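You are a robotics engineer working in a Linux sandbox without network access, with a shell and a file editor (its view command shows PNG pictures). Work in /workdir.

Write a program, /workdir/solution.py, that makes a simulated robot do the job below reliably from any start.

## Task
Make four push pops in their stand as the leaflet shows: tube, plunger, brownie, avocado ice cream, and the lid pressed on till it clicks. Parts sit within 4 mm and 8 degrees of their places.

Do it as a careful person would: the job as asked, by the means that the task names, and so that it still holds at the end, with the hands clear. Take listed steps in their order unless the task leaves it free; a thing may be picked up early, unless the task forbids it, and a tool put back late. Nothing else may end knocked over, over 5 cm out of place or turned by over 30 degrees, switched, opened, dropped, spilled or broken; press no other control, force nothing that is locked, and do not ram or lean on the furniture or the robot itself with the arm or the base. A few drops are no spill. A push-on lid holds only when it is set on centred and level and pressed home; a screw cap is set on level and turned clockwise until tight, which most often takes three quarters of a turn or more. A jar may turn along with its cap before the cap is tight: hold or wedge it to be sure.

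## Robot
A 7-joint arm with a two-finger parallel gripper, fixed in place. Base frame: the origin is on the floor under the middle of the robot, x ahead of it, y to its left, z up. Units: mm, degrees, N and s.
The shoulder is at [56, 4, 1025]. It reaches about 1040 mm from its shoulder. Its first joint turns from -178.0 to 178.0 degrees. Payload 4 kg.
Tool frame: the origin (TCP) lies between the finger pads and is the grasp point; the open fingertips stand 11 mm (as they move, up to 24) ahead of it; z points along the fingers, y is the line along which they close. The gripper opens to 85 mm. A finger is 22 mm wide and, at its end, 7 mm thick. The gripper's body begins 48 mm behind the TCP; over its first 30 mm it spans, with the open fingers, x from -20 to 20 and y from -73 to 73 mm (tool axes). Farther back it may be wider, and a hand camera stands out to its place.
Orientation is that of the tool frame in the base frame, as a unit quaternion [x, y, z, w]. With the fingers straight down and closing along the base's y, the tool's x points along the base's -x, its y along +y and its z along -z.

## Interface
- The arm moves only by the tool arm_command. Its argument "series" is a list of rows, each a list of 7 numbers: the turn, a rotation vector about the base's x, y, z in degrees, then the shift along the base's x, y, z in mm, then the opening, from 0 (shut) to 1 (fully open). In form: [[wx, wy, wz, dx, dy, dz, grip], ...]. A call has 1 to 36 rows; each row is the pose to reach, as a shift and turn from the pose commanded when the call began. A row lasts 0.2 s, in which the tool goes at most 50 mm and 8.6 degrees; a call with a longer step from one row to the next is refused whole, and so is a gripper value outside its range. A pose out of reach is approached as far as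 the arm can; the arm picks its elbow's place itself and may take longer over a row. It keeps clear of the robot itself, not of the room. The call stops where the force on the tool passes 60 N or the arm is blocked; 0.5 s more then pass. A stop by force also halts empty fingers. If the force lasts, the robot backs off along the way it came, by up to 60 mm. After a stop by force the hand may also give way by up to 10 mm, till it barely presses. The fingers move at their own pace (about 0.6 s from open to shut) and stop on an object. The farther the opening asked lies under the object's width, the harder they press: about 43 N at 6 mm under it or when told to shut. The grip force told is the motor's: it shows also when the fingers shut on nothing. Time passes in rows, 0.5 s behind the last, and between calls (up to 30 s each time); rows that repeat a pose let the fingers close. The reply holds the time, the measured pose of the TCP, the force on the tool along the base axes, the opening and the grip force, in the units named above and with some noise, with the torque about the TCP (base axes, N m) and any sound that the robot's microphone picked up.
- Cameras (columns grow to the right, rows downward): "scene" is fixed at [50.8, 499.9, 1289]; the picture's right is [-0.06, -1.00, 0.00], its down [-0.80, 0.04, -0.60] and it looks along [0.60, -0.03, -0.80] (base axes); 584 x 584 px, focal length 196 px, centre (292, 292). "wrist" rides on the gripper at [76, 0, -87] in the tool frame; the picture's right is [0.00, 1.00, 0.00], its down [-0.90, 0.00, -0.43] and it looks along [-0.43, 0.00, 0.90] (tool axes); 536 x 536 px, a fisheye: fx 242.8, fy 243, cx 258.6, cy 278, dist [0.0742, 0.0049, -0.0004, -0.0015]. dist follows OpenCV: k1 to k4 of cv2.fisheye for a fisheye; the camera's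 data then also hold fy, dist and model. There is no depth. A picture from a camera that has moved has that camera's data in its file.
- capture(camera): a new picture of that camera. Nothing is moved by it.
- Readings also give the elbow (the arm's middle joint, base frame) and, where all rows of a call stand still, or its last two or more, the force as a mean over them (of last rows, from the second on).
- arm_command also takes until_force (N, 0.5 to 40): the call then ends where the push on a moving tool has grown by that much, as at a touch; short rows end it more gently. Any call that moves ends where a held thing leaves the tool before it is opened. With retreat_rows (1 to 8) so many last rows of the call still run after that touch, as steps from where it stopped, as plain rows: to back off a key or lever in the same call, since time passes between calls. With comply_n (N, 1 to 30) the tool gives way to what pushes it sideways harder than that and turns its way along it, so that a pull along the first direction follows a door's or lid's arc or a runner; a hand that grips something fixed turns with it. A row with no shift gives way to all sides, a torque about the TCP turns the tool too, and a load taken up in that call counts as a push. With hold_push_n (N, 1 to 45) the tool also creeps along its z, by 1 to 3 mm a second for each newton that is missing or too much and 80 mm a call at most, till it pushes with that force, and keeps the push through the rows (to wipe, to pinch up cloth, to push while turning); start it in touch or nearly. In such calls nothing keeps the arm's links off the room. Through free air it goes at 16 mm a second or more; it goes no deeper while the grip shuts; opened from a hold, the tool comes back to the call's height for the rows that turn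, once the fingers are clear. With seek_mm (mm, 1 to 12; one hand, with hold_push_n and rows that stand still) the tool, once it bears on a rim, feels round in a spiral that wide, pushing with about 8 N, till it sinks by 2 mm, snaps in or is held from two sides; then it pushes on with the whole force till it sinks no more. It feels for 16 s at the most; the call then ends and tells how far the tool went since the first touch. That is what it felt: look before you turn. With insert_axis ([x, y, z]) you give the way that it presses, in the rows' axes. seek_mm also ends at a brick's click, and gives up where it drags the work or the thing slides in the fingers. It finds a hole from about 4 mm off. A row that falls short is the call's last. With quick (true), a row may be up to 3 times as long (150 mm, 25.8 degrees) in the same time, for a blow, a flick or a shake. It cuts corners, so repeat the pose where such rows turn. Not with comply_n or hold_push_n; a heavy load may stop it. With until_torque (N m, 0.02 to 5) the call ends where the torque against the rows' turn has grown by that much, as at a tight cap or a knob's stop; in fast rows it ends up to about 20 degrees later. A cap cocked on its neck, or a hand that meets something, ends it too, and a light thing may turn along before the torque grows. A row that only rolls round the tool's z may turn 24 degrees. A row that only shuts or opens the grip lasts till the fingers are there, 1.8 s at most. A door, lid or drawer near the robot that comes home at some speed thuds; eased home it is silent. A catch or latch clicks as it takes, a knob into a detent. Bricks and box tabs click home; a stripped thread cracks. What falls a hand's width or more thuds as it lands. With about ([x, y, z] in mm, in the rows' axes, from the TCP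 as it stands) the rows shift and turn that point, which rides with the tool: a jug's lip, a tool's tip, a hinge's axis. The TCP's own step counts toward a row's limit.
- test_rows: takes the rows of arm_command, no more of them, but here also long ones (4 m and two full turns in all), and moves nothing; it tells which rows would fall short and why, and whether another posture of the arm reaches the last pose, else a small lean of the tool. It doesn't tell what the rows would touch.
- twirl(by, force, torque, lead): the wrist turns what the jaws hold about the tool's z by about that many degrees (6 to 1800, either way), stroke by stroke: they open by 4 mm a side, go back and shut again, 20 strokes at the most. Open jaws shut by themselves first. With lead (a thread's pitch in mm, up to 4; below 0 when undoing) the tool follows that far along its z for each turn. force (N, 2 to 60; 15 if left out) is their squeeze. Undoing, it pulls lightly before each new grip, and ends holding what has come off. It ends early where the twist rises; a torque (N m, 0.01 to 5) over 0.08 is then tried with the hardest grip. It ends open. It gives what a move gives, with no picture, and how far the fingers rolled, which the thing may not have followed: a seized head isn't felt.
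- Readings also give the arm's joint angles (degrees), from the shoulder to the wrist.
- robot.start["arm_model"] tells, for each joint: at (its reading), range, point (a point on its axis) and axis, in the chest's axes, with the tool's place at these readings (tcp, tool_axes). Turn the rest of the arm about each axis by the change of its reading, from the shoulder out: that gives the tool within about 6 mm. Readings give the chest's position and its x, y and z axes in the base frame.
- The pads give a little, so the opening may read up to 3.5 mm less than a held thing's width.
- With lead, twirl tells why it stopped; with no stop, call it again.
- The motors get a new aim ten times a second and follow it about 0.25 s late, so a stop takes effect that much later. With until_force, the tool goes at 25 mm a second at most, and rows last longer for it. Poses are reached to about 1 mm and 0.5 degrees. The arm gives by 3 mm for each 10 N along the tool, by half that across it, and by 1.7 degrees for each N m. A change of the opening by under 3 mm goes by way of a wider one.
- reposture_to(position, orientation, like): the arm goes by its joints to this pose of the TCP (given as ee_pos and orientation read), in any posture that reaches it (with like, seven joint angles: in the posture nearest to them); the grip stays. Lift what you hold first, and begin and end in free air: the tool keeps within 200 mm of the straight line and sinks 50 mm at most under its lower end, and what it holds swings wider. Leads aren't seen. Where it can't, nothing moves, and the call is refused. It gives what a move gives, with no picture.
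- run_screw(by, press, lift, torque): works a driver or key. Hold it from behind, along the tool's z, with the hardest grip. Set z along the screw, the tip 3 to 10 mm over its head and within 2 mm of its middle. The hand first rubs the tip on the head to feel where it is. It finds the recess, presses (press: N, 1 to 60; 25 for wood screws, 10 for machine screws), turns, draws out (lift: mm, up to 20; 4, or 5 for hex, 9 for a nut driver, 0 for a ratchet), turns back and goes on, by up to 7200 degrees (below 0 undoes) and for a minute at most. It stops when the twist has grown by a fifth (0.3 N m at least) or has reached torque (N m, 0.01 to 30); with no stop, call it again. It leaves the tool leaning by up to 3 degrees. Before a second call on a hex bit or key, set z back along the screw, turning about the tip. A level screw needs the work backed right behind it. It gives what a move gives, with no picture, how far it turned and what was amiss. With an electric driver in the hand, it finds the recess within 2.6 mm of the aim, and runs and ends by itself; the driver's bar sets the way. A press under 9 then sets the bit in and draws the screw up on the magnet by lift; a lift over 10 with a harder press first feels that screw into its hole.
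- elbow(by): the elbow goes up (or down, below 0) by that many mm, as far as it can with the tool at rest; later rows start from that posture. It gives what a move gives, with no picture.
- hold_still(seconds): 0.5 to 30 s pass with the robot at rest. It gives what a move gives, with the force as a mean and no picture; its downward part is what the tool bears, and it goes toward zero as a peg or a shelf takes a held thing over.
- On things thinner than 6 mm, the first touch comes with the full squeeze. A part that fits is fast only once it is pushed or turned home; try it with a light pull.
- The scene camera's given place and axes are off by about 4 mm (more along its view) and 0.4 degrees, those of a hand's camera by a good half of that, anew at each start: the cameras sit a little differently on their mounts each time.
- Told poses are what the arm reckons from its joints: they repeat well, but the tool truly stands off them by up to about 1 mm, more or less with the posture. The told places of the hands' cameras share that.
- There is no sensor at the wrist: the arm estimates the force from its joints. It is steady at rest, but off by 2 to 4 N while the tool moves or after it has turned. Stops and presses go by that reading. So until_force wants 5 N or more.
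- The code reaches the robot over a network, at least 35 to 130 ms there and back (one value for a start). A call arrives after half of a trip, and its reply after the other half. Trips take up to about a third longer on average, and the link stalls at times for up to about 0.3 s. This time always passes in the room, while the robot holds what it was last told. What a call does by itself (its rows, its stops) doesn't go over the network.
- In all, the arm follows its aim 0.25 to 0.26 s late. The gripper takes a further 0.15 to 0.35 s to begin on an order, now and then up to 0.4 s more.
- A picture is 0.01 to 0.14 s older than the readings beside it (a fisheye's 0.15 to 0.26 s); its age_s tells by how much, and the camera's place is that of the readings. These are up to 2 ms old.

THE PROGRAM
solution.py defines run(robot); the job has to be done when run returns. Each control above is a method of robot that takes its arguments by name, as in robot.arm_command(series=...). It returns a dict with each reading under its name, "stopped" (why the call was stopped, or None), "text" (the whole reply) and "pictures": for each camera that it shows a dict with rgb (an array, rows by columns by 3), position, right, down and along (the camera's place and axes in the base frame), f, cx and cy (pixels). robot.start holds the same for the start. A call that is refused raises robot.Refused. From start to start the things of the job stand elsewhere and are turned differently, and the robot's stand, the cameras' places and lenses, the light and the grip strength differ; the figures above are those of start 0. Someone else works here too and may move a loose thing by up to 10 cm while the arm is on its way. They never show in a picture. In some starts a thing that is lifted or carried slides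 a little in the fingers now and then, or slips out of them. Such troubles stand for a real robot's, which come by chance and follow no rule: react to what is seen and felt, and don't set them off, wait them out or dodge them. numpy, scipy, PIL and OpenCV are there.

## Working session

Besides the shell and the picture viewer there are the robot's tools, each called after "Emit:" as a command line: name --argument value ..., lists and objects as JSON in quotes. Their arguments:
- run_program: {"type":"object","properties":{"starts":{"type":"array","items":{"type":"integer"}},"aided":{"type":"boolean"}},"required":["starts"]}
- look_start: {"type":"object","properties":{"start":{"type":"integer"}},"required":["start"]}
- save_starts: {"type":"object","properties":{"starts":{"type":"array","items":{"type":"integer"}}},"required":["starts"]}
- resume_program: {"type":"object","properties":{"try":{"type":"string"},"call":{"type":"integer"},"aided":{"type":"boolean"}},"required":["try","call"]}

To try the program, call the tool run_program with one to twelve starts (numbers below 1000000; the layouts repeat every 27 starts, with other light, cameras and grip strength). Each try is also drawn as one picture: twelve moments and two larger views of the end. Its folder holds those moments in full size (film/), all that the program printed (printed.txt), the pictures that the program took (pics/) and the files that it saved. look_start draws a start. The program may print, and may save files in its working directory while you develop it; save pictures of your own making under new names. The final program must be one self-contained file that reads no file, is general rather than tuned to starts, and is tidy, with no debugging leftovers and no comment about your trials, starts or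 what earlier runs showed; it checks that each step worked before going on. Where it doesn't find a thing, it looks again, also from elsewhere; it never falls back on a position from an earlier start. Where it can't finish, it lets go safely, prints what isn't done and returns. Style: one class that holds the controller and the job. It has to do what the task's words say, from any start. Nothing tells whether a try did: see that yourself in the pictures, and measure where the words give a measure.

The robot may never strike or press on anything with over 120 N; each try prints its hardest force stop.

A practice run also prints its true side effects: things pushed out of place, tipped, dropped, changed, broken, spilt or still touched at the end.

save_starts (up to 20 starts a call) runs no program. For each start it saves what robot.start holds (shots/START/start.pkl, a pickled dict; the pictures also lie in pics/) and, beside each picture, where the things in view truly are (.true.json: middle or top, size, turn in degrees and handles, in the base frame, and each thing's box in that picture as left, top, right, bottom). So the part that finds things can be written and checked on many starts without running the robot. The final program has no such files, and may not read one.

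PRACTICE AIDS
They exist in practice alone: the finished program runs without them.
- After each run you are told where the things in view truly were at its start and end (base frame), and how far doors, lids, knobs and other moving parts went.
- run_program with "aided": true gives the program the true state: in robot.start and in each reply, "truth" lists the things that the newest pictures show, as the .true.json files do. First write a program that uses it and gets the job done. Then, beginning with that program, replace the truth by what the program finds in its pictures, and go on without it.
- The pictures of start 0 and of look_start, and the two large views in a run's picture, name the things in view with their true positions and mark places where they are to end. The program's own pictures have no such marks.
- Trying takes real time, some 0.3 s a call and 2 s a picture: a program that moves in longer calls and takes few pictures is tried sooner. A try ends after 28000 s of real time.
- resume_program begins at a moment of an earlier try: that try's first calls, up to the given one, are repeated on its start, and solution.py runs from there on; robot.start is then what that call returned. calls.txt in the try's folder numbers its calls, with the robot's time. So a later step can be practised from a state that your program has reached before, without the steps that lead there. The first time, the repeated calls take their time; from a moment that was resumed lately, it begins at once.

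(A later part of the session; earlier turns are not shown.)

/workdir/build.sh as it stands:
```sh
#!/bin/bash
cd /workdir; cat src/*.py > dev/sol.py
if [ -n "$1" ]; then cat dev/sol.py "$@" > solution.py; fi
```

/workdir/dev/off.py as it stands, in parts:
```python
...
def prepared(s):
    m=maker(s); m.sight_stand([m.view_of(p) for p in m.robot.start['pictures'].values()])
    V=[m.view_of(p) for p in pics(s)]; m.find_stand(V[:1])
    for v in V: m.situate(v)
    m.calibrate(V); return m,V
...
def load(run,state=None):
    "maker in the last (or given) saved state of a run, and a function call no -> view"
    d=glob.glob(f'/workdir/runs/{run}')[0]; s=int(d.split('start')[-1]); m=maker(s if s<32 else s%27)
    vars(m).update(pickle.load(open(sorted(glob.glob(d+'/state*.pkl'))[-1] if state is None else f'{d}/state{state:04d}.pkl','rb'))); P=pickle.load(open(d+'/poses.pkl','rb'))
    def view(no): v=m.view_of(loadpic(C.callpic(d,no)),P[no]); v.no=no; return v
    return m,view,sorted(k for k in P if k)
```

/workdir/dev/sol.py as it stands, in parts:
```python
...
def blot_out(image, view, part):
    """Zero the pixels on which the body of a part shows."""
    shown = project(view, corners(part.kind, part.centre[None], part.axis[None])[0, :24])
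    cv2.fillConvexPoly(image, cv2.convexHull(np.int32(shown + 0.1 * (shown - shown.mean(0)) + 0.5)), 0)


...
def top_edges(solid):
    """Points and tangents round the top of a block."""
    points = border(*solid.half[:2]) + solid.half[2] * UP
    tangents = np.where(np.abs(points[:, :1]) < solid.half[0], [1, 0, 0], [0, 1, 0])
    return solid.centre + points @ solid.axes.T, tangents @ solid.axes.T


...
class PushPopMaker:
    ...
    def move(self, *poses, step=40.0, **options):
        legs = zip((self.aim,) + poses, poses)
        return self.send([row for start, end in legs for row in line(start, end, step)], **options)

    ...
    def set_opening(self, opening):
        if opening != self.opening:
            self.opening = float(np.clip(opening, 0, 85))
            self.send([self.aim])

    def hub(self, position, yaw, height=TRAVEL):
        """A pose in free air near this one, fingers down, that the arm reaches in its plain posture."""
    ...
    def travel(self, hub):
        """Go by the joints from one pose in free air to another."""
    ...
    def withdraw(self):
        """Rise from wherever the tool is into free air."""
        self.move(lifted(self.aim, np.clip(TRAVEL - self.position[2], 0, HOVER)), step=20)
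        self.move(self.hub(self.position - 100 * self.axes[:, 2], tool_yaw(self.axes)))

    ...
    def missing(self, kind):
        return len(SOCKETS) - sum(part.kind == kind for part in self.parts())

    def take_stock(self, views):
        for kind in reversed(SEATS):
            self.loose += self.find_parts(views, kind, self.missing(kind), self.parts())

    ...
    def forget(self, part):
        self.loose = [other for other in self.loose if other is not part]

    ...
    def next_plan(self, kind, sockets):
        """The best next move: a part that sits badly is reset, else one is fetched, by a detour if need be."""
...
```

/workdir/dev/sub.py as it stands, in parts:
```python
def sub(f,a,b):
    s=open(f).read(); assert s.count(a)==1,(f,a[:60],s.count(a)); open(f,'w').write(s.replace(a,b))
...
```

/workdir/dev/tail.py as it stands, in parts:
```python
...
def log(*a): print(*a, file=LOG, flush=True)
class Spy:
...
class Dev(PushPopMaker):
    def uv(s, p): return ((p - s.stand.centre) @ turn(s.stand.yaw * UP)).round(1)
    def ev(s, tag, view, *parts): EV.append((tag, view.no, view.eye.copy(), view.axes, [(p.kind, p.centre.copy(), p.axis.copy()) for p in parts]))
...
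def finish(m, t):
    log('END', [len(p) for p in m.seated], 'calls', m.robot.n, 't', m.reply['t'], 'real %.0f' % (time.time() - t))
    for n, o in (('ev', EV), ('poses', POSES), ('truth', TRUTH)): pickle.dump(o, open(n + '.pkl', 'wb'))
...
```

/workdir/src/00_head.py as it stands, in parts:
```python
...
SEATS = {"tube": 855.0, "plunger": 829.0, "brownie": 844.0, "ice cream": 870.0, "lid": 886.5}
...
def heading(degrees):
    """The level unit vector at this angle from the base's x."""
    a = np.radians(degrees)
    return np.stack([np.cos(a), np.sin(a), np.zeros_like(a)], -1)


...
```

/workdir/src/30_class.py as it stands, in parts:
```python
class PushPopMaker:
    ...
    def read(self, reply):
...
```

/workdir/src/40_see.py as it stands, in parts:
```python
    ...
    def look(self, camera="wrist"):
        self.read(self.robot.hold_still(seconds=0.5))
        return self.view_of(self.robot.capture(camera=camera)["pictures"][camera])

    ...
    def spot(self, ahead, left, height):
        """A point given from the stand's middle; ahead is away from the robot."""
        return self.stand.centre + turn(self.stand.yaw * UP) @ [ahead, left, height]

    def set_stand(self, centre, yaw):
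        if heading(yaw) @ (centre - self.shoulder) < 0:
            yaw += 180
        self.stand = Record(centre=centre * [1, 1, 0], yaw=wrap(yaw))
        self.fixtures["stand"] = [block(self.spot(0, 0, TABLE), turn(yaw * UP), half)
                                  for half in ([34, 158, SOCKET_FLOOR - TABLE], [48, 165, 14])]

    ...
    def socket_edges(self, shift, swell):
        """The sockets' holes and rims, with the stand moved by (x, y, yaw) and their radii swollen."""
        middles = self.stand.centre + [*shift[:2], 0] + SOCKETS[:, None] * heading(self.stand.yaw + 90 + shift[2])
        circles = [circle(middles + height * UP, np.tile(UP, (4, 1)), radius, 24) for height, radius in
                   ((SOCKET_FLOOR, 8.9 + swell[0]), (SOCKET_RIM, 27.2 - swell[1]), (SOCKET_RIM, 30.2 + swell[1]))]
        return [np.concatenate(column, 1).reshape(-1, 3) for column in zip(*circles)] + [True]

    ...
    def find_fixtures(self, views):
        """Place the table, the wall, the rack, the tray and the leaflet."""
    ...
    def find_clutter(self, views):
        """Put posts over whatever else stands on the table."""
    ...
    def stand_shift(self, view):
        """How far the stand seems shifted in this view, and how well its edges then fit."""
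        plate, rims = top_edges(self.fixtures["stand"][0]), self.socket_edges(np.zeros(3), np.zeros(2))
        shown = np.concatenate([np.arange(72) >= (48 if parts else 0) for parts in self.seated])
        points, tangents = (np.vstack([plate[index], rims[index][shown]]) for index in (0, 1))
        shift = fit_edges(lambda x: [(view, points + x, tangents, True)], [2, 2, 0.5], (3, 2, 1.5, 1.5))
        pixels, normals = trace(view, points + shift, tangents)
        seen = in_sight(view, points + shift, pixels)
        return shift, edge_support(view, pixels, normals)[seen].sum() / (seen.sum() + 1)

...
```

```bash
cd /workdir && cat dev/tail.py dev/sub.py dev/off.py
```

```text
# ---- development logging ----
import pickle, time, traceback
np.set_printoptions(precision=1, suppress=True, linewidth=200)
LOG = open('log.txt', 'w'); EV = []
def log(*a): print(*a, file=LOG, flush=True)
class Spy:
    def __init__(s, r): s.r = r; s.start = {**pickle.load(open('/workdir/shots/0/start.pkl', 'rb')), **{k: v for k, v in r.start.items() if v is not None and (k != 'pictures' or 'wrist' in v)}} if r.start.get('t', 1) else r.start; s.Refused = r.Refused; s.n = 0; s.pic = 0; s.truth = None
    def __getattr__(s, name):
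        def call(**kw):
            s.n += 1
            try: o = getattr(s.r, name)(**kw)
            except s.r.Refused as e: log('  #%d REFUSED' % s.n, name, str(e)[:200]); raise
            if name == 'capture': s.pic = s.n; s.truth = o.get('truth'); return o
            ex = [l[:160] for l in o['text'].split('\n') if l.split(':')[0] not in ('t','ee_pos','orientation','wrist_force','torque','width','gripper_force','joint angles','elbow','chest position','chest axes','mean force','stops so far') and 'joints allow' not in l]
            if ex: log('  #%d' % s.n, name, ex, 'z', o['ee_pos'][2], 'F', o['wrist_force'], 'w', o['width'])
            return o
        return call
def lean_of(h): return round(float(np.degrees(np.arctan2(h.axis[0], -h.axis[2]))), 1)
POSES = {}
class Dev(PushPopMaker):
    def uv(s, p): return ((p - s.stand.centre) @ turn(s.stand.yaw * UP)).round(1)
    def ev(s, tag, view, *parts): EV.append((tag, view.no, view.eye.copy(), view.axes, [(p.kind, p.centre.copy(), p.axis.copy()) for p in parts]))
    def view_of(s, p): v = super().view_of(p); v.no = s.robot.pic; POSES[v.no] = (s.position, s.axes, s.width); TRUTH[v.no] = s.robot.truth; return v
    def near(s, c, r=30): return ' '.join('%s%s/%d' % (t['name'].replace('push pop ', '')[0], s.uv(t['centre'] - c * [1, 1, 0] + s.stand.centre), t['tilt']) for t in s.robot.truth or [] if np.linalg.norm((t['centre'] - c)[:2]) < r)
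    def take_stock(s, views):
        old = list(s.loose); super().take_stock(views); new = [p for p in s.loose if not any(p is q for q in old)]
        log('STOCK #%d' % s.robot.n, len(views), 'missing', [s.missing(k) for k in SEATS], 'min score', min([round(p.score, 2) for p in new] + [1]))
        for p in new:
            if len(new) < 4 or p.score < .45 or (p.kind != 'plunger' and p.axis[2] < 1 - 1e-4): log('    found', p.kind, s.uv(p.centre), 'tilt %.0f sc %.2f' % (angle(p.axis, UP), p.score), s.near(p.centre, 40))
        for v in views: s.ev('stock', v, *s.loose)
    def next_plan(s, kind, sockets):
        t = time.time(); pickle.dump({k: v for k, v in vars(s).items() if k != 'robot'}, open('state%04d.pkl' % s.robot.n, 'wb'))
        p = super().next_plan(kind, sockets)
        log('PLAN #%d' % s.robot.n, 'NONE' if p is None else '%s %s -> %s cost %.1f lean %s w %d+%d tilt %.0f' % (p.pick.part.kind, s.uv(p.pick.part.centre), p.put.part.socket if p.put.part.socket is not None else s.uv(p.put.part.centre), p.cost, lean_of(p.pick.held), p.pick.width, p.pick.play, angle(p.pick.pose[1][:, 2], -UP)), '%.0fs' % (time.time() - t))
        return p
    def confirm(s, view, part):
        o = super().confirm(view, part)
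        if o is None: log('  GONE #%d' % view.no, part.kind, s.uv(part.centre), np.round(s.agreement(view, part), 2).tolist(), 'z %.0f' % s.position[2], s.near(part.centre, 40)); s.ev('gone', view, part)
        return o
    def grip(s, pick, part):
        super().grip(pick, part); log('  grip #%d' % s.robot.n, 'w', s.width, s.held and s.held.centre - pick.held.centre)
    def pick_up(s, pick):
        c = pick.part.beside.centre.copy(); o = super().pick_up(pick)
        log('  pick #%d' % s.robot.n, o or 'FAILED', 'corr', pick.part.beside.centre - c, 'w', s.width); return o
    def measure_held(s, view, held):
        d = view.depth.copy(); o = super().measure_held(view, held); v = Record(**{**vars(view), 'depth': d}); P = [carried(h, (s.position, s.axes)) for h in (o, held)]
        big = np.linalg.norm(o.centre - held.centre) > 2.2 or angle(o.axis, held.axis) > 2
        log('  held #%d' % view.no, 'SLID' * int(big), o.centre - held.centre, 'lean %.1f' % (lean_of(o) - lean_of(held)), np.round(s.agreement(v, P[0]), 2).tolist(), 'z %.1f' % P[0].centre[2], s.near(P[0].centre - 32 * P[0].axis * (o.kind == 'plunger'))); s.ev('held', view, *P); return o
    def stand_shift(s, view):
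        o = super().stand_shift(view); log('    shift #%d' % view.no, o[0], '%.2f' % o[1]); return o
    def centre_on(s, pose):
        n = s.robot.n; e = s.position - pose[0]; super().centre_on(pose); log('  centre', e, s.robot.n - n, s.position - pose[0])
    def lower(s, put):
        o = super().lower(put); log('  lower #%d' % s.robot.n, o or 'FAILED'); return o
    def bring_over(s, put):
        o = super().bring_over(put)
        if o is not put: log('  bring #%d' % s.robot.n, 'REPLANNED' if o else 'FAILED', 'w', s.width)
        return o
    def sitting(s, views, kind, socket):
        o = super().sitting(views, kind, socket); log('  sit #%d' % s.robot.n, kind, s.uv(o[0].centre)[:2] - [0, SOCKETS[socket]], 'e %.2f c %.2f' % o[1:])
        for v in views: s.ev('seat', v, o[0])
        return o
    def inspect(s, kind, socket):
        n = len(s.seated[socket]); o = super().inspect(kind, socket); c = s.spot(0, SOCKETS[socket], 0)
        log('  seat #%d' % s.robot.n, kind, socket, 'ok' if len(s.seated[socket]) > n else 'STUCK %s tilt %.0f sc %.2f' % (s.uv(s.loose[-1].centre - c + s.stand.centre), angle(s.loose[-1].axis, UP), s.loose[-1].score) if o else 'ABSENT', s.near(c))
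        return o
TRUTH = {}
def finish(m, t):
    log('END', [len(p) for p in m.seated], 'calls', m.robot.n, 't', m.reply['t'], 'real %.0f' % (time.time() - t))
    for n, o in (('ev', EV), ('poses', POSES), ('truth', TRUTH)): pickle.dump(o, open(n + '.pkl', 'wb'))
def run(robot):
    m = Dev(Spy(robot)); t = time.time()
    try: m.work()
    except Exception: log(traceback.format_exc()); print('CRASH')
    finish(m, t)
def sub(f,a,b):
    s=open(f).read(); assert s.count(a)==1,(f,a[:60],s.count(a)); open(f,'w').write(s.replace(a,b))
def rep(f,start,end,new):
    s=open(f).read(); a=s.index(start); b=s.index(end,a+1) if end else len(s); open(f,'w').write(s[:a]+new+s[b:])
import common as C, glob, pickle, time, sys
from common import grid, save, loadpic, standframe
from sol import *
import sol
np.set_printoptions(precision=2,suppress=True,linewidth=160)
SURV=(0,1,2,3,4,5,6,8,13,15,22,23)
class Off(PushPopMaker):
    def view_of(m,p,pose=None):
        if p.get('model')=='fisheye':
            m.axes=np.array([p[k] for k in('right','down','along')]).T@m.camera_axes; m.position=p['position']-m.axes@m.camera_place
            if pose: m.position,m.axes,m.width=pose
        return super().view_of(p)
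def maker(s): return Off(Record(start=C.start(s)))
def pics(s): return [loadpic(f) for f in sorted(glob.glob(f'/workdir/runs/008_start{s}/pics/*wrist.png'))[1:]]
def truth(s): return pickle.load(open(f'/workdir/runs/008_start{s}/truth.pkl','rb'))
def rgb(view):
    l,w,g=cv2.split(view.tone); G=l+2*g/3; m=l-g/3
    return np.clip(np.exp(np.dstack([m+w/2,G,m-w/2]))-10,0,255).astype(np.uint8)
def prepared(s):
    m=maker(s); m.sight_stand([m.view_of(p) for p in m.robot.start['pictures'].values()])
    V=[m.view_of(p) for p in pics(s)]; m.find_stand(V[:1])
    for v in V: m.situate(v)
    m.calibrate(V); return m,V
def crop(view,centre,rad,pts=(),size=300,cols=((255,0,0),(0,0,255),(0,255,0),(255,255,0))):
    c=project(view,centre); r=rad*243/np.linalg.norm(centre-view.eye); k=size/(2*r)
    M=np.float32([[k,0,size/2-k*c[0]],[0,k,size/2-k*c[1]]]); im=cv2.warpAffine(rgb(view),M,(size,size),flags=cv2.INTER_CUBIC)
    for P,col in zip(pts,cols):
        for p in project(view,P).reshape(-1,2): cv2.circle(im,tuple(np.int32((M@[*p,1])*8)),9,col,-1,cv2.LINE_AA,3)
    return im
def topview(m,V,z=748,step=2):
    import warnings; warnings.simplefilter('ignore')
    G=level_grid(m.stand.centre,m.stand.yaw,(-330,400),(-520,600),step)[::-1,::-1]+z*UP; st=[]
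    for v in V:
        px=project(v,G); im=sample(v.rgb,px); im[sample(v.depth,px)<1]=np.nan; st.append(im)
    im=np.ascontiguousarray(np.nan_to_num(np.nanmedian(st,0)).astype(np.uint8))
    def px(P):
        d=(P-G[0,0])@turn(m.stand.yaw*UP); return np.int32(-d[...,1::-1]/step*8)
    for name,ss in m.fixtures.items():
        for b in ss:
            if len(b.half)==2: cv2.circle(im,px(b.centre),int(b.half[0]/step*8),(255,255,255),1,16,3); continue
            c=np.array([(-1,-1,1),(-1,1,1),(1,1,1),(1,-1,1)] if name!='leaflet' else [(-1,-1,-.97),(-1,1,-.97),(-1,1,1),(-1,-1,1)])
            cv2.polylines(im,[px(b.centre+(c*b.half)@b.axes.T)],True,(0,0,255),1,16,3)
    cv2.line(im,px((m.table.centre-m.table.axes@m.table.half)),px((m.table.centre-m.table.axes@m.table.half)+1000*m.table.axes[:,1]),(0,0,255),1,16,3)
    for p in m.loose:
        for lo,hi,r in SHAPES[p.kind]:
            for l in (lo,hi): cv2.polylines(im,[px(circle(p.centre+l*p.axis,p.axis,r,20)[0])],True,{'tube':(0,255,255),'plunger':(255,0,0)}.get(p.kind,(255,0,255)),1,16,3)
            cv2.line(im,px(p.centre+lo*p.axis),px(p.centre+hi*p.axis),(255,0,0),1,16,3)
    return im
def shape_pts(v,p,n=40):
    P,T,se=[c[0] for c in outline(p.kind,p.centre[None],p.axis[None],v.eye,n)]; return P[se&in_sight(v,P,project(v,P))]
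def near_views(V,c,n): return sorted([v for v in V if in_sight(v,c[None],project(v,c[None]))[0]],key=lambda v:np.linalg.norm(v.eye-c))[:n]
def why(m,p,by_stick=False,play=7,maxlean=80):
    w,pos,ax=grips(p,by_stick); tilt=angle(ax[...,2],-UP); roll=90-angle(ax[...,1],UP)
    room=np.minimum(*(joint_room(plain_posture(pos+h*UP-m.shoulder,ax)) for h in(0,HOVER)))
    ok=(tilt<81)&(abs(roll)<35)&(abs(LEANS)[:,None]<=maxlean); b=np.vstack([hand_balls(w+play),hand_balls(w)[:10]])
    G={k:m.clearance(pos[ok],ax[ok],b,v) for k,v in {**m.fixtures,'parts':[s for q in m.loose+sum(m.seated,[]) if q is not p for s in rods(q)]}.items()}
    G['floor']=np.where((pos[ok][:,2:]+ax[ok][:,2]@b[:,:3].T-b[:,3]).min(1)-740>1.9,50,-3); G['room']=room[ok]+1.5
    A=np.array(list(G.values())); i=np.argmax(A.min(0)); lean=(LEANS[:,None]+0*tilt)[ok][i]
    return f"{p.kind} {((p.centre-m.stand.centre)@turn(m.stand.yaw*UP)).round()} r{np.linalg.norm((p.centre-m.shoulder)[:2]):.0f} lean {lean} tilt {tilt[ok][i]:.0f} "+str({k:round(float(v[i]),1) for k,v in G.items() if v[i]<5})
def load(run,state=None):
    "maker in the last (or given) saved state of a run, and a function call no -> view"
    d=glob.glob(f'/workdir/runs/{run}')[0]; s=int(d.split('start')[-1]); m=maker(s if s<32 else s%27)
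    vars(m).update(pickle.load(open(sorted(glob.glob(d+'/state*.pkl'))[-1] if state is None else f'{d}/state{state:04d}.pkl','rb'))); P=pickle.load(open(d+'/poses.pkl','rb'))
    def view(no): v=m.view_of(loadpic(C.callpic(d,no)),P[no]); v.no=no; return v
    return m,view,sorted(k for k in P if k)
```

```bash
cd /workdir/dev && export OMP_NUM_THREADS=1 OPENBLAS_NUM_THREADS=1 && cat > t30.py <<'E'
from off import *
s=int(sys.argv[1])
m,V=prepared(s); m.wood=V[0].wood
m.find_fixtures(V); t=time.time(); m.take_stock(V); m.find_clutter(V); print('stock',time.time()-t,[m.missing(k) for k in SEATS])
pickle.dump({k:v for k,v in vars(m).items() if k!='robot'},open(f'/tmp/st{s}.pkl','wb'))
for layer,kind in enumerate(SEATS):
    for _ in range(8):
        so=[i for i,p in enumerate(m.seated) if len(p)==layer]
        if not so: break
        t=time.time(); p=m.next_plan(kind,so)
        if p is None: print(kind,'NONE'); break
        print(kind,p.put.part.socket,'cost %.1f'%p.cost,'%.0fs'%(time.time()-t),end=' | ')
        m.forget(p.pick.part.beside)
        q=Record(kind=kind,centre=p.put.part.centre,axis=p.put.part.axis,score=1)
        (m.loose if p.put.part.socket is None else m.seated[p.put.part.socket]).append(q)
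    print()
E
(python t30.py 5 > /tmp/o5 2>&1 &) ; python t30.py 0; sleep 20; cat /tmp/o5
```

```text
stock 39.51653051376343 [0, 0, 0, 0, 0]
tube 0 cost 0.0 5s | tube 2 cost 0.0 4s | tube 1 cost 0.0 2s | tube 3 cost 1.1 1s | 
plunger 3 cost 2.6 2s | plunger 0 cost 3.1 2s | plunger 1 cost 1.8 1s | plunger None cost 1.2 18s | plunger 2 cost 1.3 1s | 
brownie 0 cost 0.0 4s | brownie 3 cost 0.0 3s | brownie 1 cost 0.4 2s | brownie 2 cost 0.6 1s | 
ice cream 0 cost 0.0 3s | ice cream 3 cost 0.2 2s | ice cream 2 cost 0.2 2s | ice cream 1 cost 0.4 1s | 
lid 0 cost 0.0 9s | lid 3 cost 0.0 7s | lid 1 cost 0.0 4s | lid 2 cost 0.3 2s | 
stock 27.528563022613525 [0, 0, 0, 0, 0]
tube 0 cost 0.0 6s | tube 2 cost 0.0 4s | tube 1 cost 0.0 2s | tube 3 cost 0.4 1s | 
plunger 0 cost 0.0 5s | plunger 1 cost 0.0 3s | plunger 2 cost 0.3 2s | plunger None cost 1.8 18s | plunger 3 cost 1.2 1s | 
brownie 0 cost 0.0 3s | brownie 1 cost 0.0 2s | brownie 2 cost 0.7 1s | brownie 3 cost 2.4 0s | 
ice cream 0 cost 0.0 4s | ice cream 1 cost 0.0 3s | ice cream 2 cost 0.3 1s | ice cream 3 cost 0.4 1s | 
lid 0 cost 0.0 10s | lid 2 cost 0.0 7s | lid 1 cost 0.0 5s | lid 3 cost 0.0 3s | 
```

```bash
cd /workdir && ./build.sh dev/tail.py
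```

```text
(no output)
```

Emit:
run_program --starts '[0,5,10,3]' --aided true

```text
start 0: the program ran to its end; ended at 1167 s after 769 calls; force stops 0; side effects: none; picture: runs/014_start0/film.png
truly, at the start (base frame, mm): push pop stand middle [414.0, 414.0, 786.0], turned -45.0 degrees; push pop tube middle [109.0, 424.0, 777.0], turned 165.0 degrees; plunger middle [181.0, 492.0, 753.0], turned -7.0 degrees; brownie round middle [582.0, 32.0, 751.0], turned 164.0 degrees; avocado ice cream round middle [528.0, -17.0, 755.0], turned -22.0 degrees; push pop tube middle [324.0, 373.0, 777.0], turned 133.0 degrees; plunger middle [440.0, 527.0, 752.0], turned -30.0 degrees; brownie round middle [428.0, 269.0, 751.0], turned 154.0 degrees; avocado ice cream round middle [639.0, 90.0, 755.0], turned 28.0 degrees; push pop tube middle [266.0, 581.0, 777.0], turned 158.0 degrees; plunger middle [264.0, 213.0, 745.0], turned 119.0 degrees; brownie round middle [478.0, 153.0, 755.0], turned 107.0 degrees; avocado ice cream round middle [628.0, 228.0, 759.0], turned -37.0 degrees; push pop tube middle [367.0, 775.0, 777.0], turned 147.0 degrees; plunger middle [325.0, 166.0, 749.0], turned 137.0 degrees; brownie round middle [540.0, 187.0, 755.0], turned 29.0 degrees
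truly, at the end (base frame, mm): push pop stand middle [414.0, 414.0, 786.0], turned -45.0 degrees; push pop tube middle [386.0, 440.0, 855.0], turned 165.0 degrees; brownie round middle [386.0, 440.0, 844.0], turned -106.0 degrees; push pop tube middle [494.0, 334.0, 855.0], turned 133.0 degrees; brownie round middle [333.0, 494.0, 844.0], turned -179.0 degrees; push pop tube middle [441.0, 387.0, 855.0], turned 76.0 degrees; plunger middle [441.0, 387.0, 797.0], turned 124.0 degrees; brownie round middle [442.0, 387.0, 844.0], turned 8.0 degrees; avocado ice cream round middle [494.0, 334.0, 870.0], turned -31.0 degrees; push pop tube middle [333.0, 494.0, 855.0], turned 116.0 degrees; brownie round middle [494.0, 334.0, 844.0], turned -72.0 degrees; avocado ice cream round middle [441.0, 386.0, 870.0], turned 124.0 degrees; push pop lid middle [386.0, 440.0, 890.0], turned 23.0 degrees; push pop lid middle [441.0, 387.0, 890.0], turned -90.0 degrees; push pop lid middle [494.0, 334.0, 890.0], turned 2.0 degrees; push pop lid middle [333.0, 494.0, 890.0], turned 115.0 degrees

start 5: the program ran to its end; ended at 1189 s after 812 calls; force stops 0; side effects: none; picture: runs/014_start5/film.png
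truly, at the start (base frame, mm): push pop stand middle [520.0, 308.0, 786.0], turned -45.0 degrees; push pop tube middle [241.0, 317.0, 777.0], turned -23.0 degrees; plunger middle [322.0, 285.0, 780.0], turned -46.0 degrees; brownie round middle [627.0, 56.0, 755.0], turned 100.0 degrees; avocado ice cream round middle [516.0, 180.0, 755.0], turned 42.0 degrees; push pop tube middle [470.0, 632.0, 777.0], turned 32.0 degrees; plunger middle [372.0, 232.0, 780.0], turned -46.0 degrees; brownie round middle [855.0, 257.0, 751.0], turned -164.0 degrees; avocado ice cream round middle [706.0, 134.0, 759.0], turned 66.0 degrees; push pop tube middle [347.0, 463.0, 777.0], turned -97.0 degrees; plunger middle [382.0, 165.0, 770.0], turned -72.0 degrees; brownie round middle [563.0, -56.0, 751.0], turned 48.0 degrees; avocado ice cream round middle [667.0, -101.0, 755.0], turned 110.0 degrees; push pop tube middle [524.0, 436.0, 777.0], turned 58.0 degrees; plunger middle [344.0, 352.0, 752.0], turned 59.0 degrees; brownie round middle [882.0, 150.0, 751.0], turned 144.0 degrees
truly, at the end (base frame, mm): push pop stand middle [520.0, 308.0, 786.0], turned -45.0 degrees; push pop tube middle [547.0, 280.0, 855.0], turned -69.0 degrees; brownie round middle [547.0, 281.0, 844.0], turned 51.0 degrees; avocado ice cream round middle [547.0, 280.0, 870.0], turned -163.0 degrees; push pop tube middle [438.0, 388.0, 855.0], turned 30.0 degrees; plunger middle [548.0, 281.0, 797.0], turned 46.0 degrees; avocado ice cream round middle [601.0, 227.0, 870.0], turned 67.0 degrees; push pop tube middle [601.0, 227.0, 855.0], turned -97.0 degrees; plunger middle [494.0, 334.0, 797.0], turned -120.0 degrees; brownie round middle [601.0, 228.0, 844.0], turned 52.0 degrees; push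 pop tube middle [493.0, 335.0, 855.0], turned 57.0 degrees; brownie round middle [493.0, 335.0, 844.0], turned -177.0 degrees; push pop lid middle [493.0, 335.0, 890.0], turned -109.0 degrees; push pop lid middle [547.0, 280.0, 890.0], turned -79.0 degrees; push pop lid middle [438.0, 388.0, 890.0], turned 0.0 degrees; push pop lid middle [601.0, 227.0, 890.0], turned -91.0 degrees

start 10: the program ran to its end; ended at 1303 s after 848 calls; force stops 0; side effects: none; picture: runs/014_start10/film.png
truly, at the start (base frame, mm): push pop stand middle [585.0, 0.0, 786.0], turned -90.0 degrees; push pop tube middle [395.0, 208.0, 777.0], turned -177.0 degrees; plunger middle [385.0, 109.0, 753.0], turned -180.0 degrees; brownie round middle [349.0, -347.0, 751.0], turned 98.0 degrees; avocado ice cream round middle [456.0, -330.0, 759.0], turned 110.0 degrees; push pop tube middle [474.0, 219.0, 777.0], turned -3.0 degrees; plunger middle [430.0, 37.0, 780.0], turned -90.0 degrees; brownie round middle [496.0, -178.0, 751.0], turned 115.0 degrees; avocado ice cream round middle [572.0, -390.0, 755.0], turned -105.0 degrees; push pop tube middle [566.0, 236.0, 777.0], turned -73.0 degrees; plunger middle [400.0, -146.0, 753.0], turned -112.0 degrees; brownie round middle [749.0, -346.0, 751.0], turned 170.0 degrees; avocado ice cream round middle [621.0, -240.0, 759.0], turned -65.0 degrees; push pop tube middle [675.0, 229.0, 777.0], turned -62.0 degrees; plunger middle [701.0, -100.0, 752.0], turned -48.0 degrees; brownie round middle [520.0, -285.0, 755.0], turned 4.0 degrees
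truly, at the end (base frame, mm): push pop stand middle [585.0, 0.0, 786.0], turned -90.0 degrees; push pop tube middle [585.0, 114.0, 855.0], turned -173.0 degrees; plunger middle [585.0, -37.0, 797.0], turned 72.0 degrees; brownie round middle [585.0, -37.0, 844.0], turned -65.0 degrees; push pop tube middle [585.0, 38.0, 855.0], turned -2.0 degrees; plunger middle [586.0, -113.0, 797.0], turned 50.0 degrees; brownie round middle [585.0, 113.0, 844.0], turned 81.0 degrees; avocado ice cream round middle [584.0, 113.0, 870.0], turned 38.0 degrees; push pop tube middle [585.0, -37.0, 855.0], turned -77.0 degrees; brownie round middle [585.0, 37.0, 844.0], turned -121.0 degrees; avocado ice cream round middle [585.0, -114.0, 870.0], turned -100.0 degrees; push pop tube middle [586.0, -113.0, 855.0], turned -61.0 degrees; plunger middle [585.0, 114.0, 797.0], turned 124.0 degrees; brownie round middle [586.0, -113.0, 844.0], turned 8.0 degrees; push pop lid middle [586.0, -113.0, 890.0], turned -77.0 degrees; push pop lid middle [585.0, -37.0, 890.0], turned -90.0 degrees

start 3: the program ran to its end; ended at 1398 s after 855 calls; force stops 0; side effects: none; picture: runs/014_start3/film.png
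truly, at the start (base frame, mm): push pop stand middle [535.0, -200.0, 786.0], turned -90.0 degrees; push pop tube middle [291.0, -19.0, 777.0], turned -105.0 degrees; plunger middle [297.0, -253.0, 752.0], turned 27.0 degrees; brownie round middle [306.0, -354.0, 751.0], turned -102.0 degrees; avocado ice cream round middle [423.0, -602.0, 755.0], turned -31.0 degrees; push pop tube middle [398.0, -13.0, 777.0], turned -17.0 degrees; plunger middle [436.0, -133.0, 752.0], turned -8.0 degrees; brownie round middle [452.0, -505.0, 755.0], turned 120.0 degrees; avocado ice cream round middle [353.0, -586.0, 755.0], turned 100.0 degrees; push pop tube middle [477.0, 14.0, 777.0], turned -102.0 degrees; plunger middle [439.0, -272.0, 752.0], turned 95.0 degrees; brownie round middle [649.0, -303.0, 751.0], turned -49.0 degrees; avocado ice cream round middle [519.0, -481.0, 759.0], turned 72.0 degrees; push pop tube middle [595.0, 22.0, 777.0], turned -92.0 degrees; plunger middle [380.0, -309.0, 780.0], turned -90.0 degrees; brownie round middle [733.0, -444.0, 751.0], turned -161.0 degrees
truly, at the end (base frame, mm): push pop stand middle [535.0, -200.0, 786.0], turned -90.0 degrees; push pop tube middle [534.0, -86.0, 855.0], turned 134.0 degrees; plunger middle [534.0, -86.0, 797.0], turned 145.0 degrees; avocado ice cream round middle [535.0, -87.0, 870.0], turned 96.0 degrees; push pop tube middle [535.0, -238.0, 855.0], turned -16.0 degrees; avocado ice cream round middle [533.0, -161.0, 870.0], turned -131.0 degrees; push pop tube middle [534.0, -162.0, 855.0], turned 64.0 degrees; brownie round middle [533.0, -314.0, 844.0], turned -52.0 degrees; avocado ice cream round middle [534.0, -314.0, 870.0], turned 76.0 degrees; push pop tube middle [534.0, -314.0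, 855.0], turned -93.0 degrees; plunger middle [534.0, -314.0, 797.0], turned -131.0 degrees; brownie round middle [535.0, -85.0, 844.0], turned -126.0 degrees; push pop lid middle [535.0, -238.0, 890.0], turned 7.0 degrees; push pop lid middle [534.0, -162.0, 890.0], turned -100.0 degrees; push pop lid middle [534.0, -86.0, 891.0], turned 18.0 degrees; push pop lid middle [534.0, -314.0, 890.0], turned -173.0 degrees
```

```bash
cd /workdir && cat > dev/sum.sh <<'E'
#!/bin/bash
# unusual lines of all logs of a run
for d in /workdir/runs/$1_start*; do echo "== $(basename $d) $(cat $d/printed.txt 2>/dev/null | head -3 | tr '\n' ' ')"; grep -E "GONE|FAILED|SLID|REPLANNED|STUCK|ABSENT|END|NONE|Traceback|Error|REFUSED|found|thud|stopped|left the|-> \[|NOTE" $d/log.txt | cut -c1-${2:-170}; done
E
chmod +x dev/sum.sh; dev/sum.sh 014
```

```text
== 014_start0 
PLAN #280 plunger [ 69.4  52.  761.6] -> [-120.   220.   763.2] cost 1.2 lean -75.0 w 7+14 tilt 1 19s
    found plunger [-119.2  220.2  761.7] tilt 74 sc 0.64 p[ 30.3  -9.3 753. ]/74
  #688 arm_command ["stopped in row 7: the force on the tool changed by as much as was asked; the commanded pose now lies on the row's line, as far along as the tool got"
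END [5, 5, 5, 5] calls 769 t 1167.4 real 1480
== 014_start10 
  GONE #115 tube [-190.6  207.7  777. ] [1.0, -0.06, 1.0] z 812 t[-26.6  14.2 777. ]/0
    found tube [-217.5  221.8  777. ] tilt 0 sc 0.64 t[  0.3   0.1 777. ]/0
  pick #130 FAILED corr [ 0.1 -0.3  0. ] w 85.1
PLAN #268 plunger [-213.5 -134.8  761.6] -> [-100.   210.   763.1] cost 1.2 lean -75.0 w 43+14 tilt 1 21s
    found plunger [-102.8  207.8  761.6] tilt 73 sc 0.65 p[ 15.6 -25.9 752. ]/74
  #320 arm_command ['heard: thud', 'stopped in row 10: the held thing left the tool; the commanded pose is now the measured one'] z 984.2 F [2.3, -1.0, 3.5] w 30.7
    found plunger [-94.4 195.4 761.6] tilt 74 sc 0.64 p[ 16.2 -24.6 753. ]/74
  pick #333 FAILED corr [-1.2  0.3 -0.1] w 85.1
PLAN #369 plunger [  95.  -122.9  761.6] -> [ 50.  230.  763.1] cost 1.2 lean 75.0 w 7+14 tilt 0 19s
    found plunger [ 51.3 229.3 761.6] tilt 74 sc 0.63 p[ 25.5 -15.4 752. ]/74
END [5, 5, 5, 5] calls 848 t 1303.1 real 1626
== 014_start3 
PLAN #206 plunger [-65.8 -71.2 761.6] -> [120.  140.  763.2] cost 1.2 lean -80.0 w 7+14 tilt 5 24s
    found plunger [119.4 139.8 761.7] tilt 75 sc 0.59 p[  0.6  29.8 753. ]/74
PLAN #278 plunger [-72.5  81.4 761.7] -> [120.  140.  763.2] cost 1.2 lean -70.0 w 7+14 tilt 5 23s
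    found plunger [118.6 140.5 761.8] tilt 76 sc 0.59 p[  0.4  30.  752. ]/74
PLAN #350 plunger [-225.   -80.7  761.5] -> [120.  140.  763.2] cost 1.2 lean 75.0 w 7+14 tilt 0 23s
    found plunger [120.9 141.2 761.7] tilt 75 sc 0.58 p[  0.2  30.3 752. ]/74
  #743 arm_command ['stopped in row 7: the held thing left the tool; the commanded pose is now the measured one'] z 978.4 F [0.4, 0.4, 1.1] w 44.8
    found lid [ 13.3 294.3 745.5] tilt 0 sc 0.75 
  pick #756 FAILED corr [-1.  -1.4 -0.2] w 84.8
END [5, 5, 5, 5] calls 855 t 1398.2 real 1757
== 014_start5 
  GONE #115 tube [-190.7  203.5  777. ] [1.0, -0.06, 0.51] z 812 
    found tube [-132.7  221.9  777. ] tilt 0 sc 0.68 t[ -0.5   0.  777. ]/0
  pick #130 FAILED corr [ 0.1 -0.3 -0. ] w 85.2
PLAN #297 plunger [-83.2 126.1 761.8] -> [-90.  210.  763.1] cost 1.8 lean -122.4 w 8+14 tilt 15 19s
    found plunger [-88.9 209.3 761.5] tilt 73 sc 0.65 p[  7.3 -30.5 752. ]/74
  seat #375 plunger 3 STUCK [  1.3   0.4 889.8] tilt 10 sc 0.72 t[  0.3  -0.4 855. ]/0 p[ -3.9  -1.8 858. ]/10
  bring #397 REPLANNED w 39.6
END [5, 5, 5, 5] calls 812 t 1188.9 real 1504
```

View /workdir/runs/014_start3/film.png

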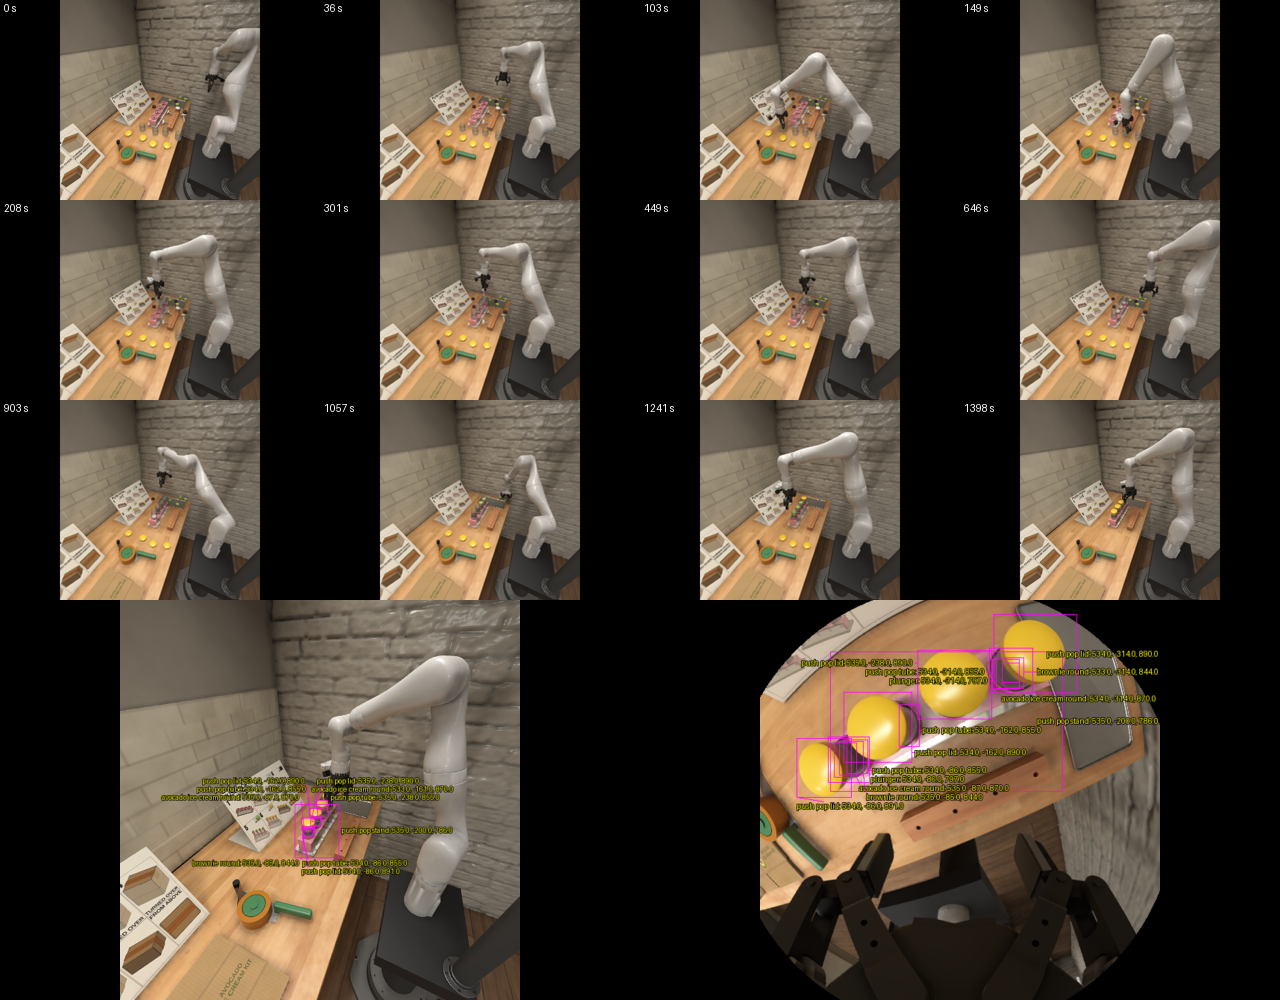

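```bash
cd /workdir && sed -n '/PLAN.*lid/,$p' runs/014_start3/log.txt | cut -c1-230; grep -c snap runs/014_start*/log.txt
```

```text
PLAN #697 lid [146.7 306.6 745.5] -> 0 cost 0.0 lean -0.0 w 57+14 tilt 0 10s
  grip #709 w 56.8 [-0.2  0.   0.2]
  pick #710 True corr [-0.4 -1.5 -0.2] w 56.8
  held #714  [-0.2  0.3  0.2] lean -0.3 [0.78, 0.76, 0.88] z 961.1 b[  0.9  -1.1 844. ]/0 a[  1.9  -1.1 870. ]/0 t[  1.9  -1.1 855. ]/0 p[  1.9  -1.1 797. ]/0
    shift #714 [ 0.  -0.5  0. ] 0.43
  held #718  [ 0.  -0.1 -0.1] lean 0.0 [0.77, 0.76, 0.88] z 903.8 b[  0.4   0.  844. ]/0 a[  1.4   0.  870. ]/0 t[  1.4   0.  855. ]/0 p[  1.4   0.  797. ]/0
    shift #718 [ 0.3 -0.2  0.2] 0.58
  #720 arm_command ['heard: snap'] z 903.7 F [0.4, -0.4, 3.1] w 56.8
  lower #720 True
    shift #727 [0.5 0.4 0.2] 0.30
    shift #730 [ 0.3  0.3 -0.1] 0.28
  sit #730 lid [-0.7 -0.4] e 0.78 c 0.93
  seat #730 lid 0 ok b[ -2.   -0.5 844. ]/0 a[ -1.   -0.5 870. ]/0 t[ -1.   -0.5 855. ]/0 p[ -1.   -0.5 797. ]/0
PLAN #730 lid [ 11.8 294.8 745.5] -> 2 cost 0.0 lean -0.0 w 57+14 tilt 0 8s
  grip #742 w 56.3 [-0.1  0.   0. ]
  #743 arm_command ['stopped in row 7: the held thing left the tool; the commanded pose is now the measured one'] z 978.4 F [0.4, 0.4, 1.1] w 44.8
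STOCK #756 4 missing [0, 0, 0, 0, 0] min score 0.75
    found lid [ 13.3 294.3 745.5] tilt 0 sc 0.75 
  pick #756 FAILED corr [-1.  -1.4 -0.2] w 84.8
PLAN #756 lid [-85.  308.  745.5] -> 2 cost 0.0 lean -0.0 w 57+14 tilt 0 7s
  grip #768 w 56.8 [0.  0.  0.2]
  pick #769 True corr [-0.3 -1.6 -0.3] w 56.8
  held #773  [-0.3  0.3  0.2] lean 0.2 [0.77, 0.77, 0.93] z 960.8 p[  1.6  -1.4 797. ]/0 b[  2.6  -1.4 844. ]/0 a[  0.6   0.6 870. ]/0 t[  1.6  -0.4 855. ]/0
    shift #773 [ 0.1 -0.2  0. ] 0.44
  held #777  [-0.   0.1 -0.1] lean 0.0 [0.77, 0.75, 0.93] z 903.9 p[  1.3  -1.7 797. ]/0 b[  2.3  -1.7 844. ]/0 a[  0.3   0.3 870. ]/0 t[  1.3  -0.7 855. ]/0
    shift #777 [ 0.3 -0.2  0. ] 0.48
  #779 arm_command ['heard: snap'] z 903.6 F [0.6, -2.1, 3.7] w 56.8
  lower #779 True
    shift #786 [0.7 0.  0.1] 0.26
    shift #789 [0.3 0.2 0. ] 0.32
  sit #789 lid [-1.   0.1] e 0.76 c 0.86
  seat #789 lid 2 ok p[ -1.   -1.5 797. ]/0 b[  0.   -1.5 844. ]/0 a[ -2.    0.5 870. ]/0 t[ -1.   -0.5 855. ]/0
PLAN #789 lid [ 13.3 294.3 745.5] -> 3 cost 0.0 lean -0.0 w 57+14 tilt 0 5s
  grip #801 w 56.0 [-0.3  0.  -0.1]
  pick #802 True corr [-0.2 -0.7 -0.2] w 56.0
  held #806  [-0.3  0.2  0.2] lean 0.1 [0.74, 0.72, 0.93] z 961.2 t[  0.6  -0.3 855. ]/0 p[  0.6  -0.3 797. ]/0 a[  0.6  -0.3 870. ]/0 b[  1.6   0.7 844. ]/0
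    shift #806 [-0.5 -0.1  0.1] 0.45
  held #810  [-0.   0.1  0. ] lean 0.1 [0.74, 0.7, 0.93] z 904.2 t[  1.5  -0.7 855. ]/0 p[  1.5  -0.7 797. ]/0 a[  1.5  -0.7 870. ]/0 b[  2.5   0.3 844. ]/0
    shift #810 [-0.6  0.4  0.1] 0.54
  lower #812 True
    shift #819 [ 0.6 -0.4  0.2] 0.30
    shift #822 [-0.1 -0.4 -0.1] 0.32
  sit #822 lid [-0.7  0.4] e 0.76 c 0.86
  seat #822 lid 3 ok t[ -1.   -0.5 855. ]/0 p[ -1.   -0.5 797. ]/0 a[  0.   -1.5 870. ]/0 b[  0.    0.5 844. ]/0
PLAN #822 lid [-186.6  277.7  745.5] -> 1 cost 0.2 lean 5.0 w 57+14 tilt 5 2s
  grip #834 w 56.8 [-0.8  0.   0.3]
  pick #835 True corr [ 0.6  0.  -0.3] w 56.8
  held #839  [-0.1  0.2  0.2] lean -0.2 [0.82, 0.76, 0.9] z 960.5 b[  2.8  -1.3 844. ]/0 t[  2.8  -0.3 855. ]/0 p[  2.8  -0.3 797. ]/0
    shift #839 [0.4 1.1 0. ] 0.41
  held #843  [-0.1  0.1  0. ] lean 0.0 [0.81, 0.75, 0.87] z 904.0 b[  1.2  -1.7 844. ]/0 t[  1.2  -0.7 855. ]/0 p[  1.2  -0.7 797. ]/0
    shift #843 [-0.4 -0.3  0. ] 0.42
  #845 arm_command ['heard: snap'] z 904.6 F [-2.0, 0.5, 3.7] w 56.8
  lower #845 True
    shift #852 [ 0.3 -0.   0.1] 0.26
    shift #855 [ 0.1 -0.3  0. ] 0.23
  sit #855 lid [-0.9 -0.3] e 0.77 c 0.88
  seat #855 lid 1 ok b[ -0.   -0.5 844. ]/0 t[ -0.   -0.5 855. ]/0 p[ -1.   -0.5 797. ]/0
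END [5, 5, 5, 5] calls 855 t 1398.2 real 1757
runs/014_start0/log.txt:4
runs/014_start10/log.txt:4
runs/014_start3/log.txt:3
runs/014_start5/log.txt:4
```

```bash
cd /workdir && sed -n '/PLAN #297/,/PLAN.*brownie/p' runs/014_start5/log.txt | cut -c1-200; ls runs/014_start5 | head -8
```

```text
PLAN #297 plunger [-83.2 126.1 761.8] -> [-90.  210.  763.1] cost 1.8 lean -122.4 w 8+14 tilt 15 19s
  grip #309 w 10.0 [-0.1  0.   0. ]
  pick #310 True corr [0.3 0.3 0. ] w 10.0
  held #314  [-0.3  0.9 -0.2] lean 0.1 [0.58, 0.57, 0.46] z 835.8 p[  0.   -0.4 827. ]/76
  held #318  [0.3 0.  0.2] lean 0.0 [0.59, 0.61, 0.39] z 783.0 p[  0.5   0.  774. ]/76
  lower #320 True
STOCK #336 4 missing [0, 0, 0, 0, 0] min score 0.65
    found plunger [-88.9 209.3 761.5] tilt 73 sc 0.65 p[  7.3 -30.5 752. ]/74
PLAN #336 plunger [-88.9 209.3 761.5] -> 3 cost 1.2 lean -20.0 w 43+14 tilt 53 1s
  grip #348 w 41.6 [-0.3  0.   0.2]
  pick #349 True corr [-0.8 -0.7 -0.1] w 41.6
  held #353  [-0.1  0.3  0.5] lean 0.1 [0.75, 0.49, 0.75] z 972.2 t[  0.   -0.8 855. ]/0 p[ -0.7  -1.5 940. ]/0
    shift #353 [-0.6 -0.6  0. ] 0.53
  held #357  [0.1 0.1 0.1] lean -0.2 [0.75, 0.53, 0.78] z 917.6 t[  1.7  -0.5 855. ]/0 p[ -0.4  -1.2 886. ]/0
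    shift #357 [-0.8 -0.6  0.2] 0.49
  centre [-0.1 -0.1  0. ] 0 [-0.1 -0.1  0. ]
  lower #359 True
    shift #366 [ 0.7 -0.   0.2] 0.50
    shift #369 [ 0.2 -0.2 -0.2] 0.51
  sit #369 plunger [5.8 0.4] e 0.31 c 0.93
  seat #375 plunger 3 STUCK [  1.3   0.4 889.8] tilt 10 sc 0.72 t[  0.3  -0.4 855. ]/0 p[ -3.9  -1.8 858. ]/10
PLAN #375 plunger [  1.3 114.4 889.8] -> 3 cost -0.2 lean 10.0 w 39+9 tilt 0 0s
  grip #387 w 39.6 [0.1 0.  0.5]
  pick #388 True corr [ 0.4 -0.1 -0.1] w 39.6
  held #392  [-0.2  0.4  0.3] lean -0.1 [0.92, 0.76, 0.9] z 970.2 t[-17.7  -0.9 855. ]/0 p[ -0.1  -0.2 939. ]/1
    shift #392 [ 0.1 -0.5  0.1] 0.53
  held #397  [-0.1  0.   0. ] lean 0.0 [0.92, 0.74, 0.93] z 969.6 t[  2.   -1.7 855. ]/0 p[ -0.1   0.4 938. ]/1
    shift #397 [ 0.1 -0.2 -0. ] 0.54
  bring #397 REPLANNED w 39.6
  held #401  [ 0.  -0.   0.1] lean 0.0 [0.92, 0.79, 0.93] z 914.3 t[  1.2  -1.2 855. ]/0 p[ -0.2   0.2 883. ]/1
    shift #401 [ 0.4 -0.2  0.2] 0.54
  centre [-0.1  0.3 -0.4] 3 [ 0.   0.  -0.1]
  lower #406 True
    shift #413 [ 0.1 -0.2  0. ] 0.54
    shift #416 [0.6 0.  0. ] 0.56
  sit #416 plunger [-0.7 -0.1] e 0.77 c 0.93
  sit #416 tube [-2.3 -0.1] e 0.60 c 1.42
  seat #416 plunger 3 ok t[ -0.4  -1.1 855. ]/0 p[ -0.4  -1.1 797. ]/0
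PLAN #416 brownie [-226.  -288.7  751. ] -> 0 cost 0.0 lean -0.0 w 41+14 tilt 0 3s
calls.txt
ev.pkl
film
film.png
log.txt
pics
poses.pkl
printed.txt
```

```bash
cd /workdir && cp -r src dev/src_v2 && cat > /tmp/e1.py <<'E'
import sys; sys.path.insert(0,'dev')
from sub import *
J='src/60_job.py'; S='src/40_see.py'
sub(S,'''        plate, rims = top_edges(self.fixtures["stand"][0]), self.socket_edges(np.zeros(3), np.zeros(2))
''','''        view = Record(**{**vars(view), "depth": view.depth.copy()})
        for part in (part for parts in self.seated for part in parts[1:]):
            blot_out(view.depth, view, part)
        plate, rims = top_edges(self.fixtures["stand"][0]), self.socket_edges(np.zeros(3), np.zeros(2))
''')
E
python /tmp/e1.py && ./build.sh && cd dev && export OMP_NUM_THREADS=1 OPENBLAS_NUM_THREADS=1 && cat > t31.py <<'E'
from off import *
import re
run=sys.argv[1]; d='/workdir/runs/'+run
states=sorted(int(f[-8:-4]) for f in glob.glob(d+'/state*.pkl'))
nos=[int(x) for x in re.findall(r'shift #(\d+)',open(d+'/log.txt').read())]
held={e[1]:e[4][0] for e in pickle.load(open(d+'/ev.pkl','rb')) if e[0]=='held'}
A=[];B=[];rng=np.random.default_rng(0)
for no in nos[::2]:
    m,view,_=load(run,max(s for s in states if s<no)); v=view(no)
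    if no in held: k,c,a=held[no]; blot_out(v.depth,v,Record(kind=k,centre=c,axis=a))
    A.append(m.stand_shift(v)[1]); c,y=m.stand.centre,m.stand.yaw
    for i in range(3):
        m.set_stand(c+heading(rng.uniform(0,360))*rng.uniform(15,100),y+rng.uniform(-1,1)*10*(i>0)); B.append(m.stand_shift(v)[1])
print(np.round(A,2)); print(np.percentile(B,[0,50,80,90,95,100]))
E
(python t31.py 014_start5 > /tmp/o5 2>&1 &) ; python t31.py 014_start3; sleep 3; cat /tmp/o5
```

```text
[0.7  0.62 0.69 0.61 0.7  0.6  0.66 0.58 0.55 0.54 0.6  0.54 0.61 0.55 0.63 0.54 0.53 0.51 0.53 0.52 0.55 0.52 0.59 0.55 0.51 0.49 0.51 0.51 0.56 0.49 0.61
 0.51 0.51 0.46 0.58 0.49 0.53 0.49 0.53 0.52]
[-0.14  0.03  0.12  0.14  0.16  0.53]
[0.69 0.65 0.67 0.65 0.6  0.59 0.6  0.56 0.59 0.56 0.57 0.54 0.54 0.55 0.53 0.5  0.52 0.53 0.55 0.58 0.54 0.55 0.52 0.51 0.53 0.49 0.55 0.57 0.53 0.54 0.49
 0.51 0.53 0.51 0.51 0.56 0.48 0.58 0.51 0.55 0.48 0.51 0.52]
[-0.19  0.04  0.13  0.16  0.22  0.34]
```

```bash
cd /workdir && cat dev/exp3.py | head -20; ls runs/014_start0/state* | head -3; cat > dev/exp4.py <<'E'

def run(robot):
    m = Dev(Spy(robot)); t = time.time()
    try:
        vars(m).update(pickle.load(open('/workdir/runs/014_start0/state0039.pkl', 'rb')))
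        m.set_opening(0)
        p = m.spot(-60, 0, 830); h = m.hub(p, m.stand.yaw); m.travel(h); m.move((p, h[1]))
        m.move((m.spot(-25, 0, 830), h[1]), step=3, until_force=30); log(m.uv(m.position), m.reply['wrist_force'])
        m.move((p, h[1])); m.withdraw(); m.look()
    except Exception: log(traceback.format_exc()); print('CRASH')
    finish(m, t)
E
./build.sh dev/tail.py dev/exp4.py
```

```text
def run(robot):
    m = Dev(Spy(robot)); st = pickle.load(open('/workdir/runs/009_start5/state168.pkl', 'rb'))
    for k in ('stand', 'fixtures', 'tray', 'table', 'mount_error', 'wood', 'seated', 'loose', 'camera_place', 'camera_axes', 'shoulder'): setattr(m, k, st[k])
    c = m.spot(0, SOCKETS[1], 0)
    def snap(tag):
        m.look()
        log(tag, '#%d' % m.robot.n, m.position - c, m.width, m.reply['wrist_force'], [(t['name'][-5:], (t['centre'] - c).round(1).tolist(), t['tilt']) for t in m.robot.truth if np.linalg.norm((t['centre'] - c)[:2]) < 30])
    snap('before'); m.opening = 31
    m.set_opening(52); snap('open')
    m.move((m.aim[0] + 30 * UP, m.aim[1]), step=15)
    E = []
    for i in range(12): m.send([(m.aim[0] + [0.2, 0, 0], m.aim[1])]); E.append(m.position - m.aim[0])
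    log('creep', *E)
    for d in (1, 3):
        E = []
        for i in range(6): m.send([(m.aim[0] + d * UP, m.aim[1]), m.aim]); E.append(m.position - m.aim[0])
        log('bob', d, *E)
    for d in (1, 2):
        E = []
runs/014_start0/state0039.pkl
runs/014_start0/state0072.pkl
runs/014_start0/state0105.pkl
```

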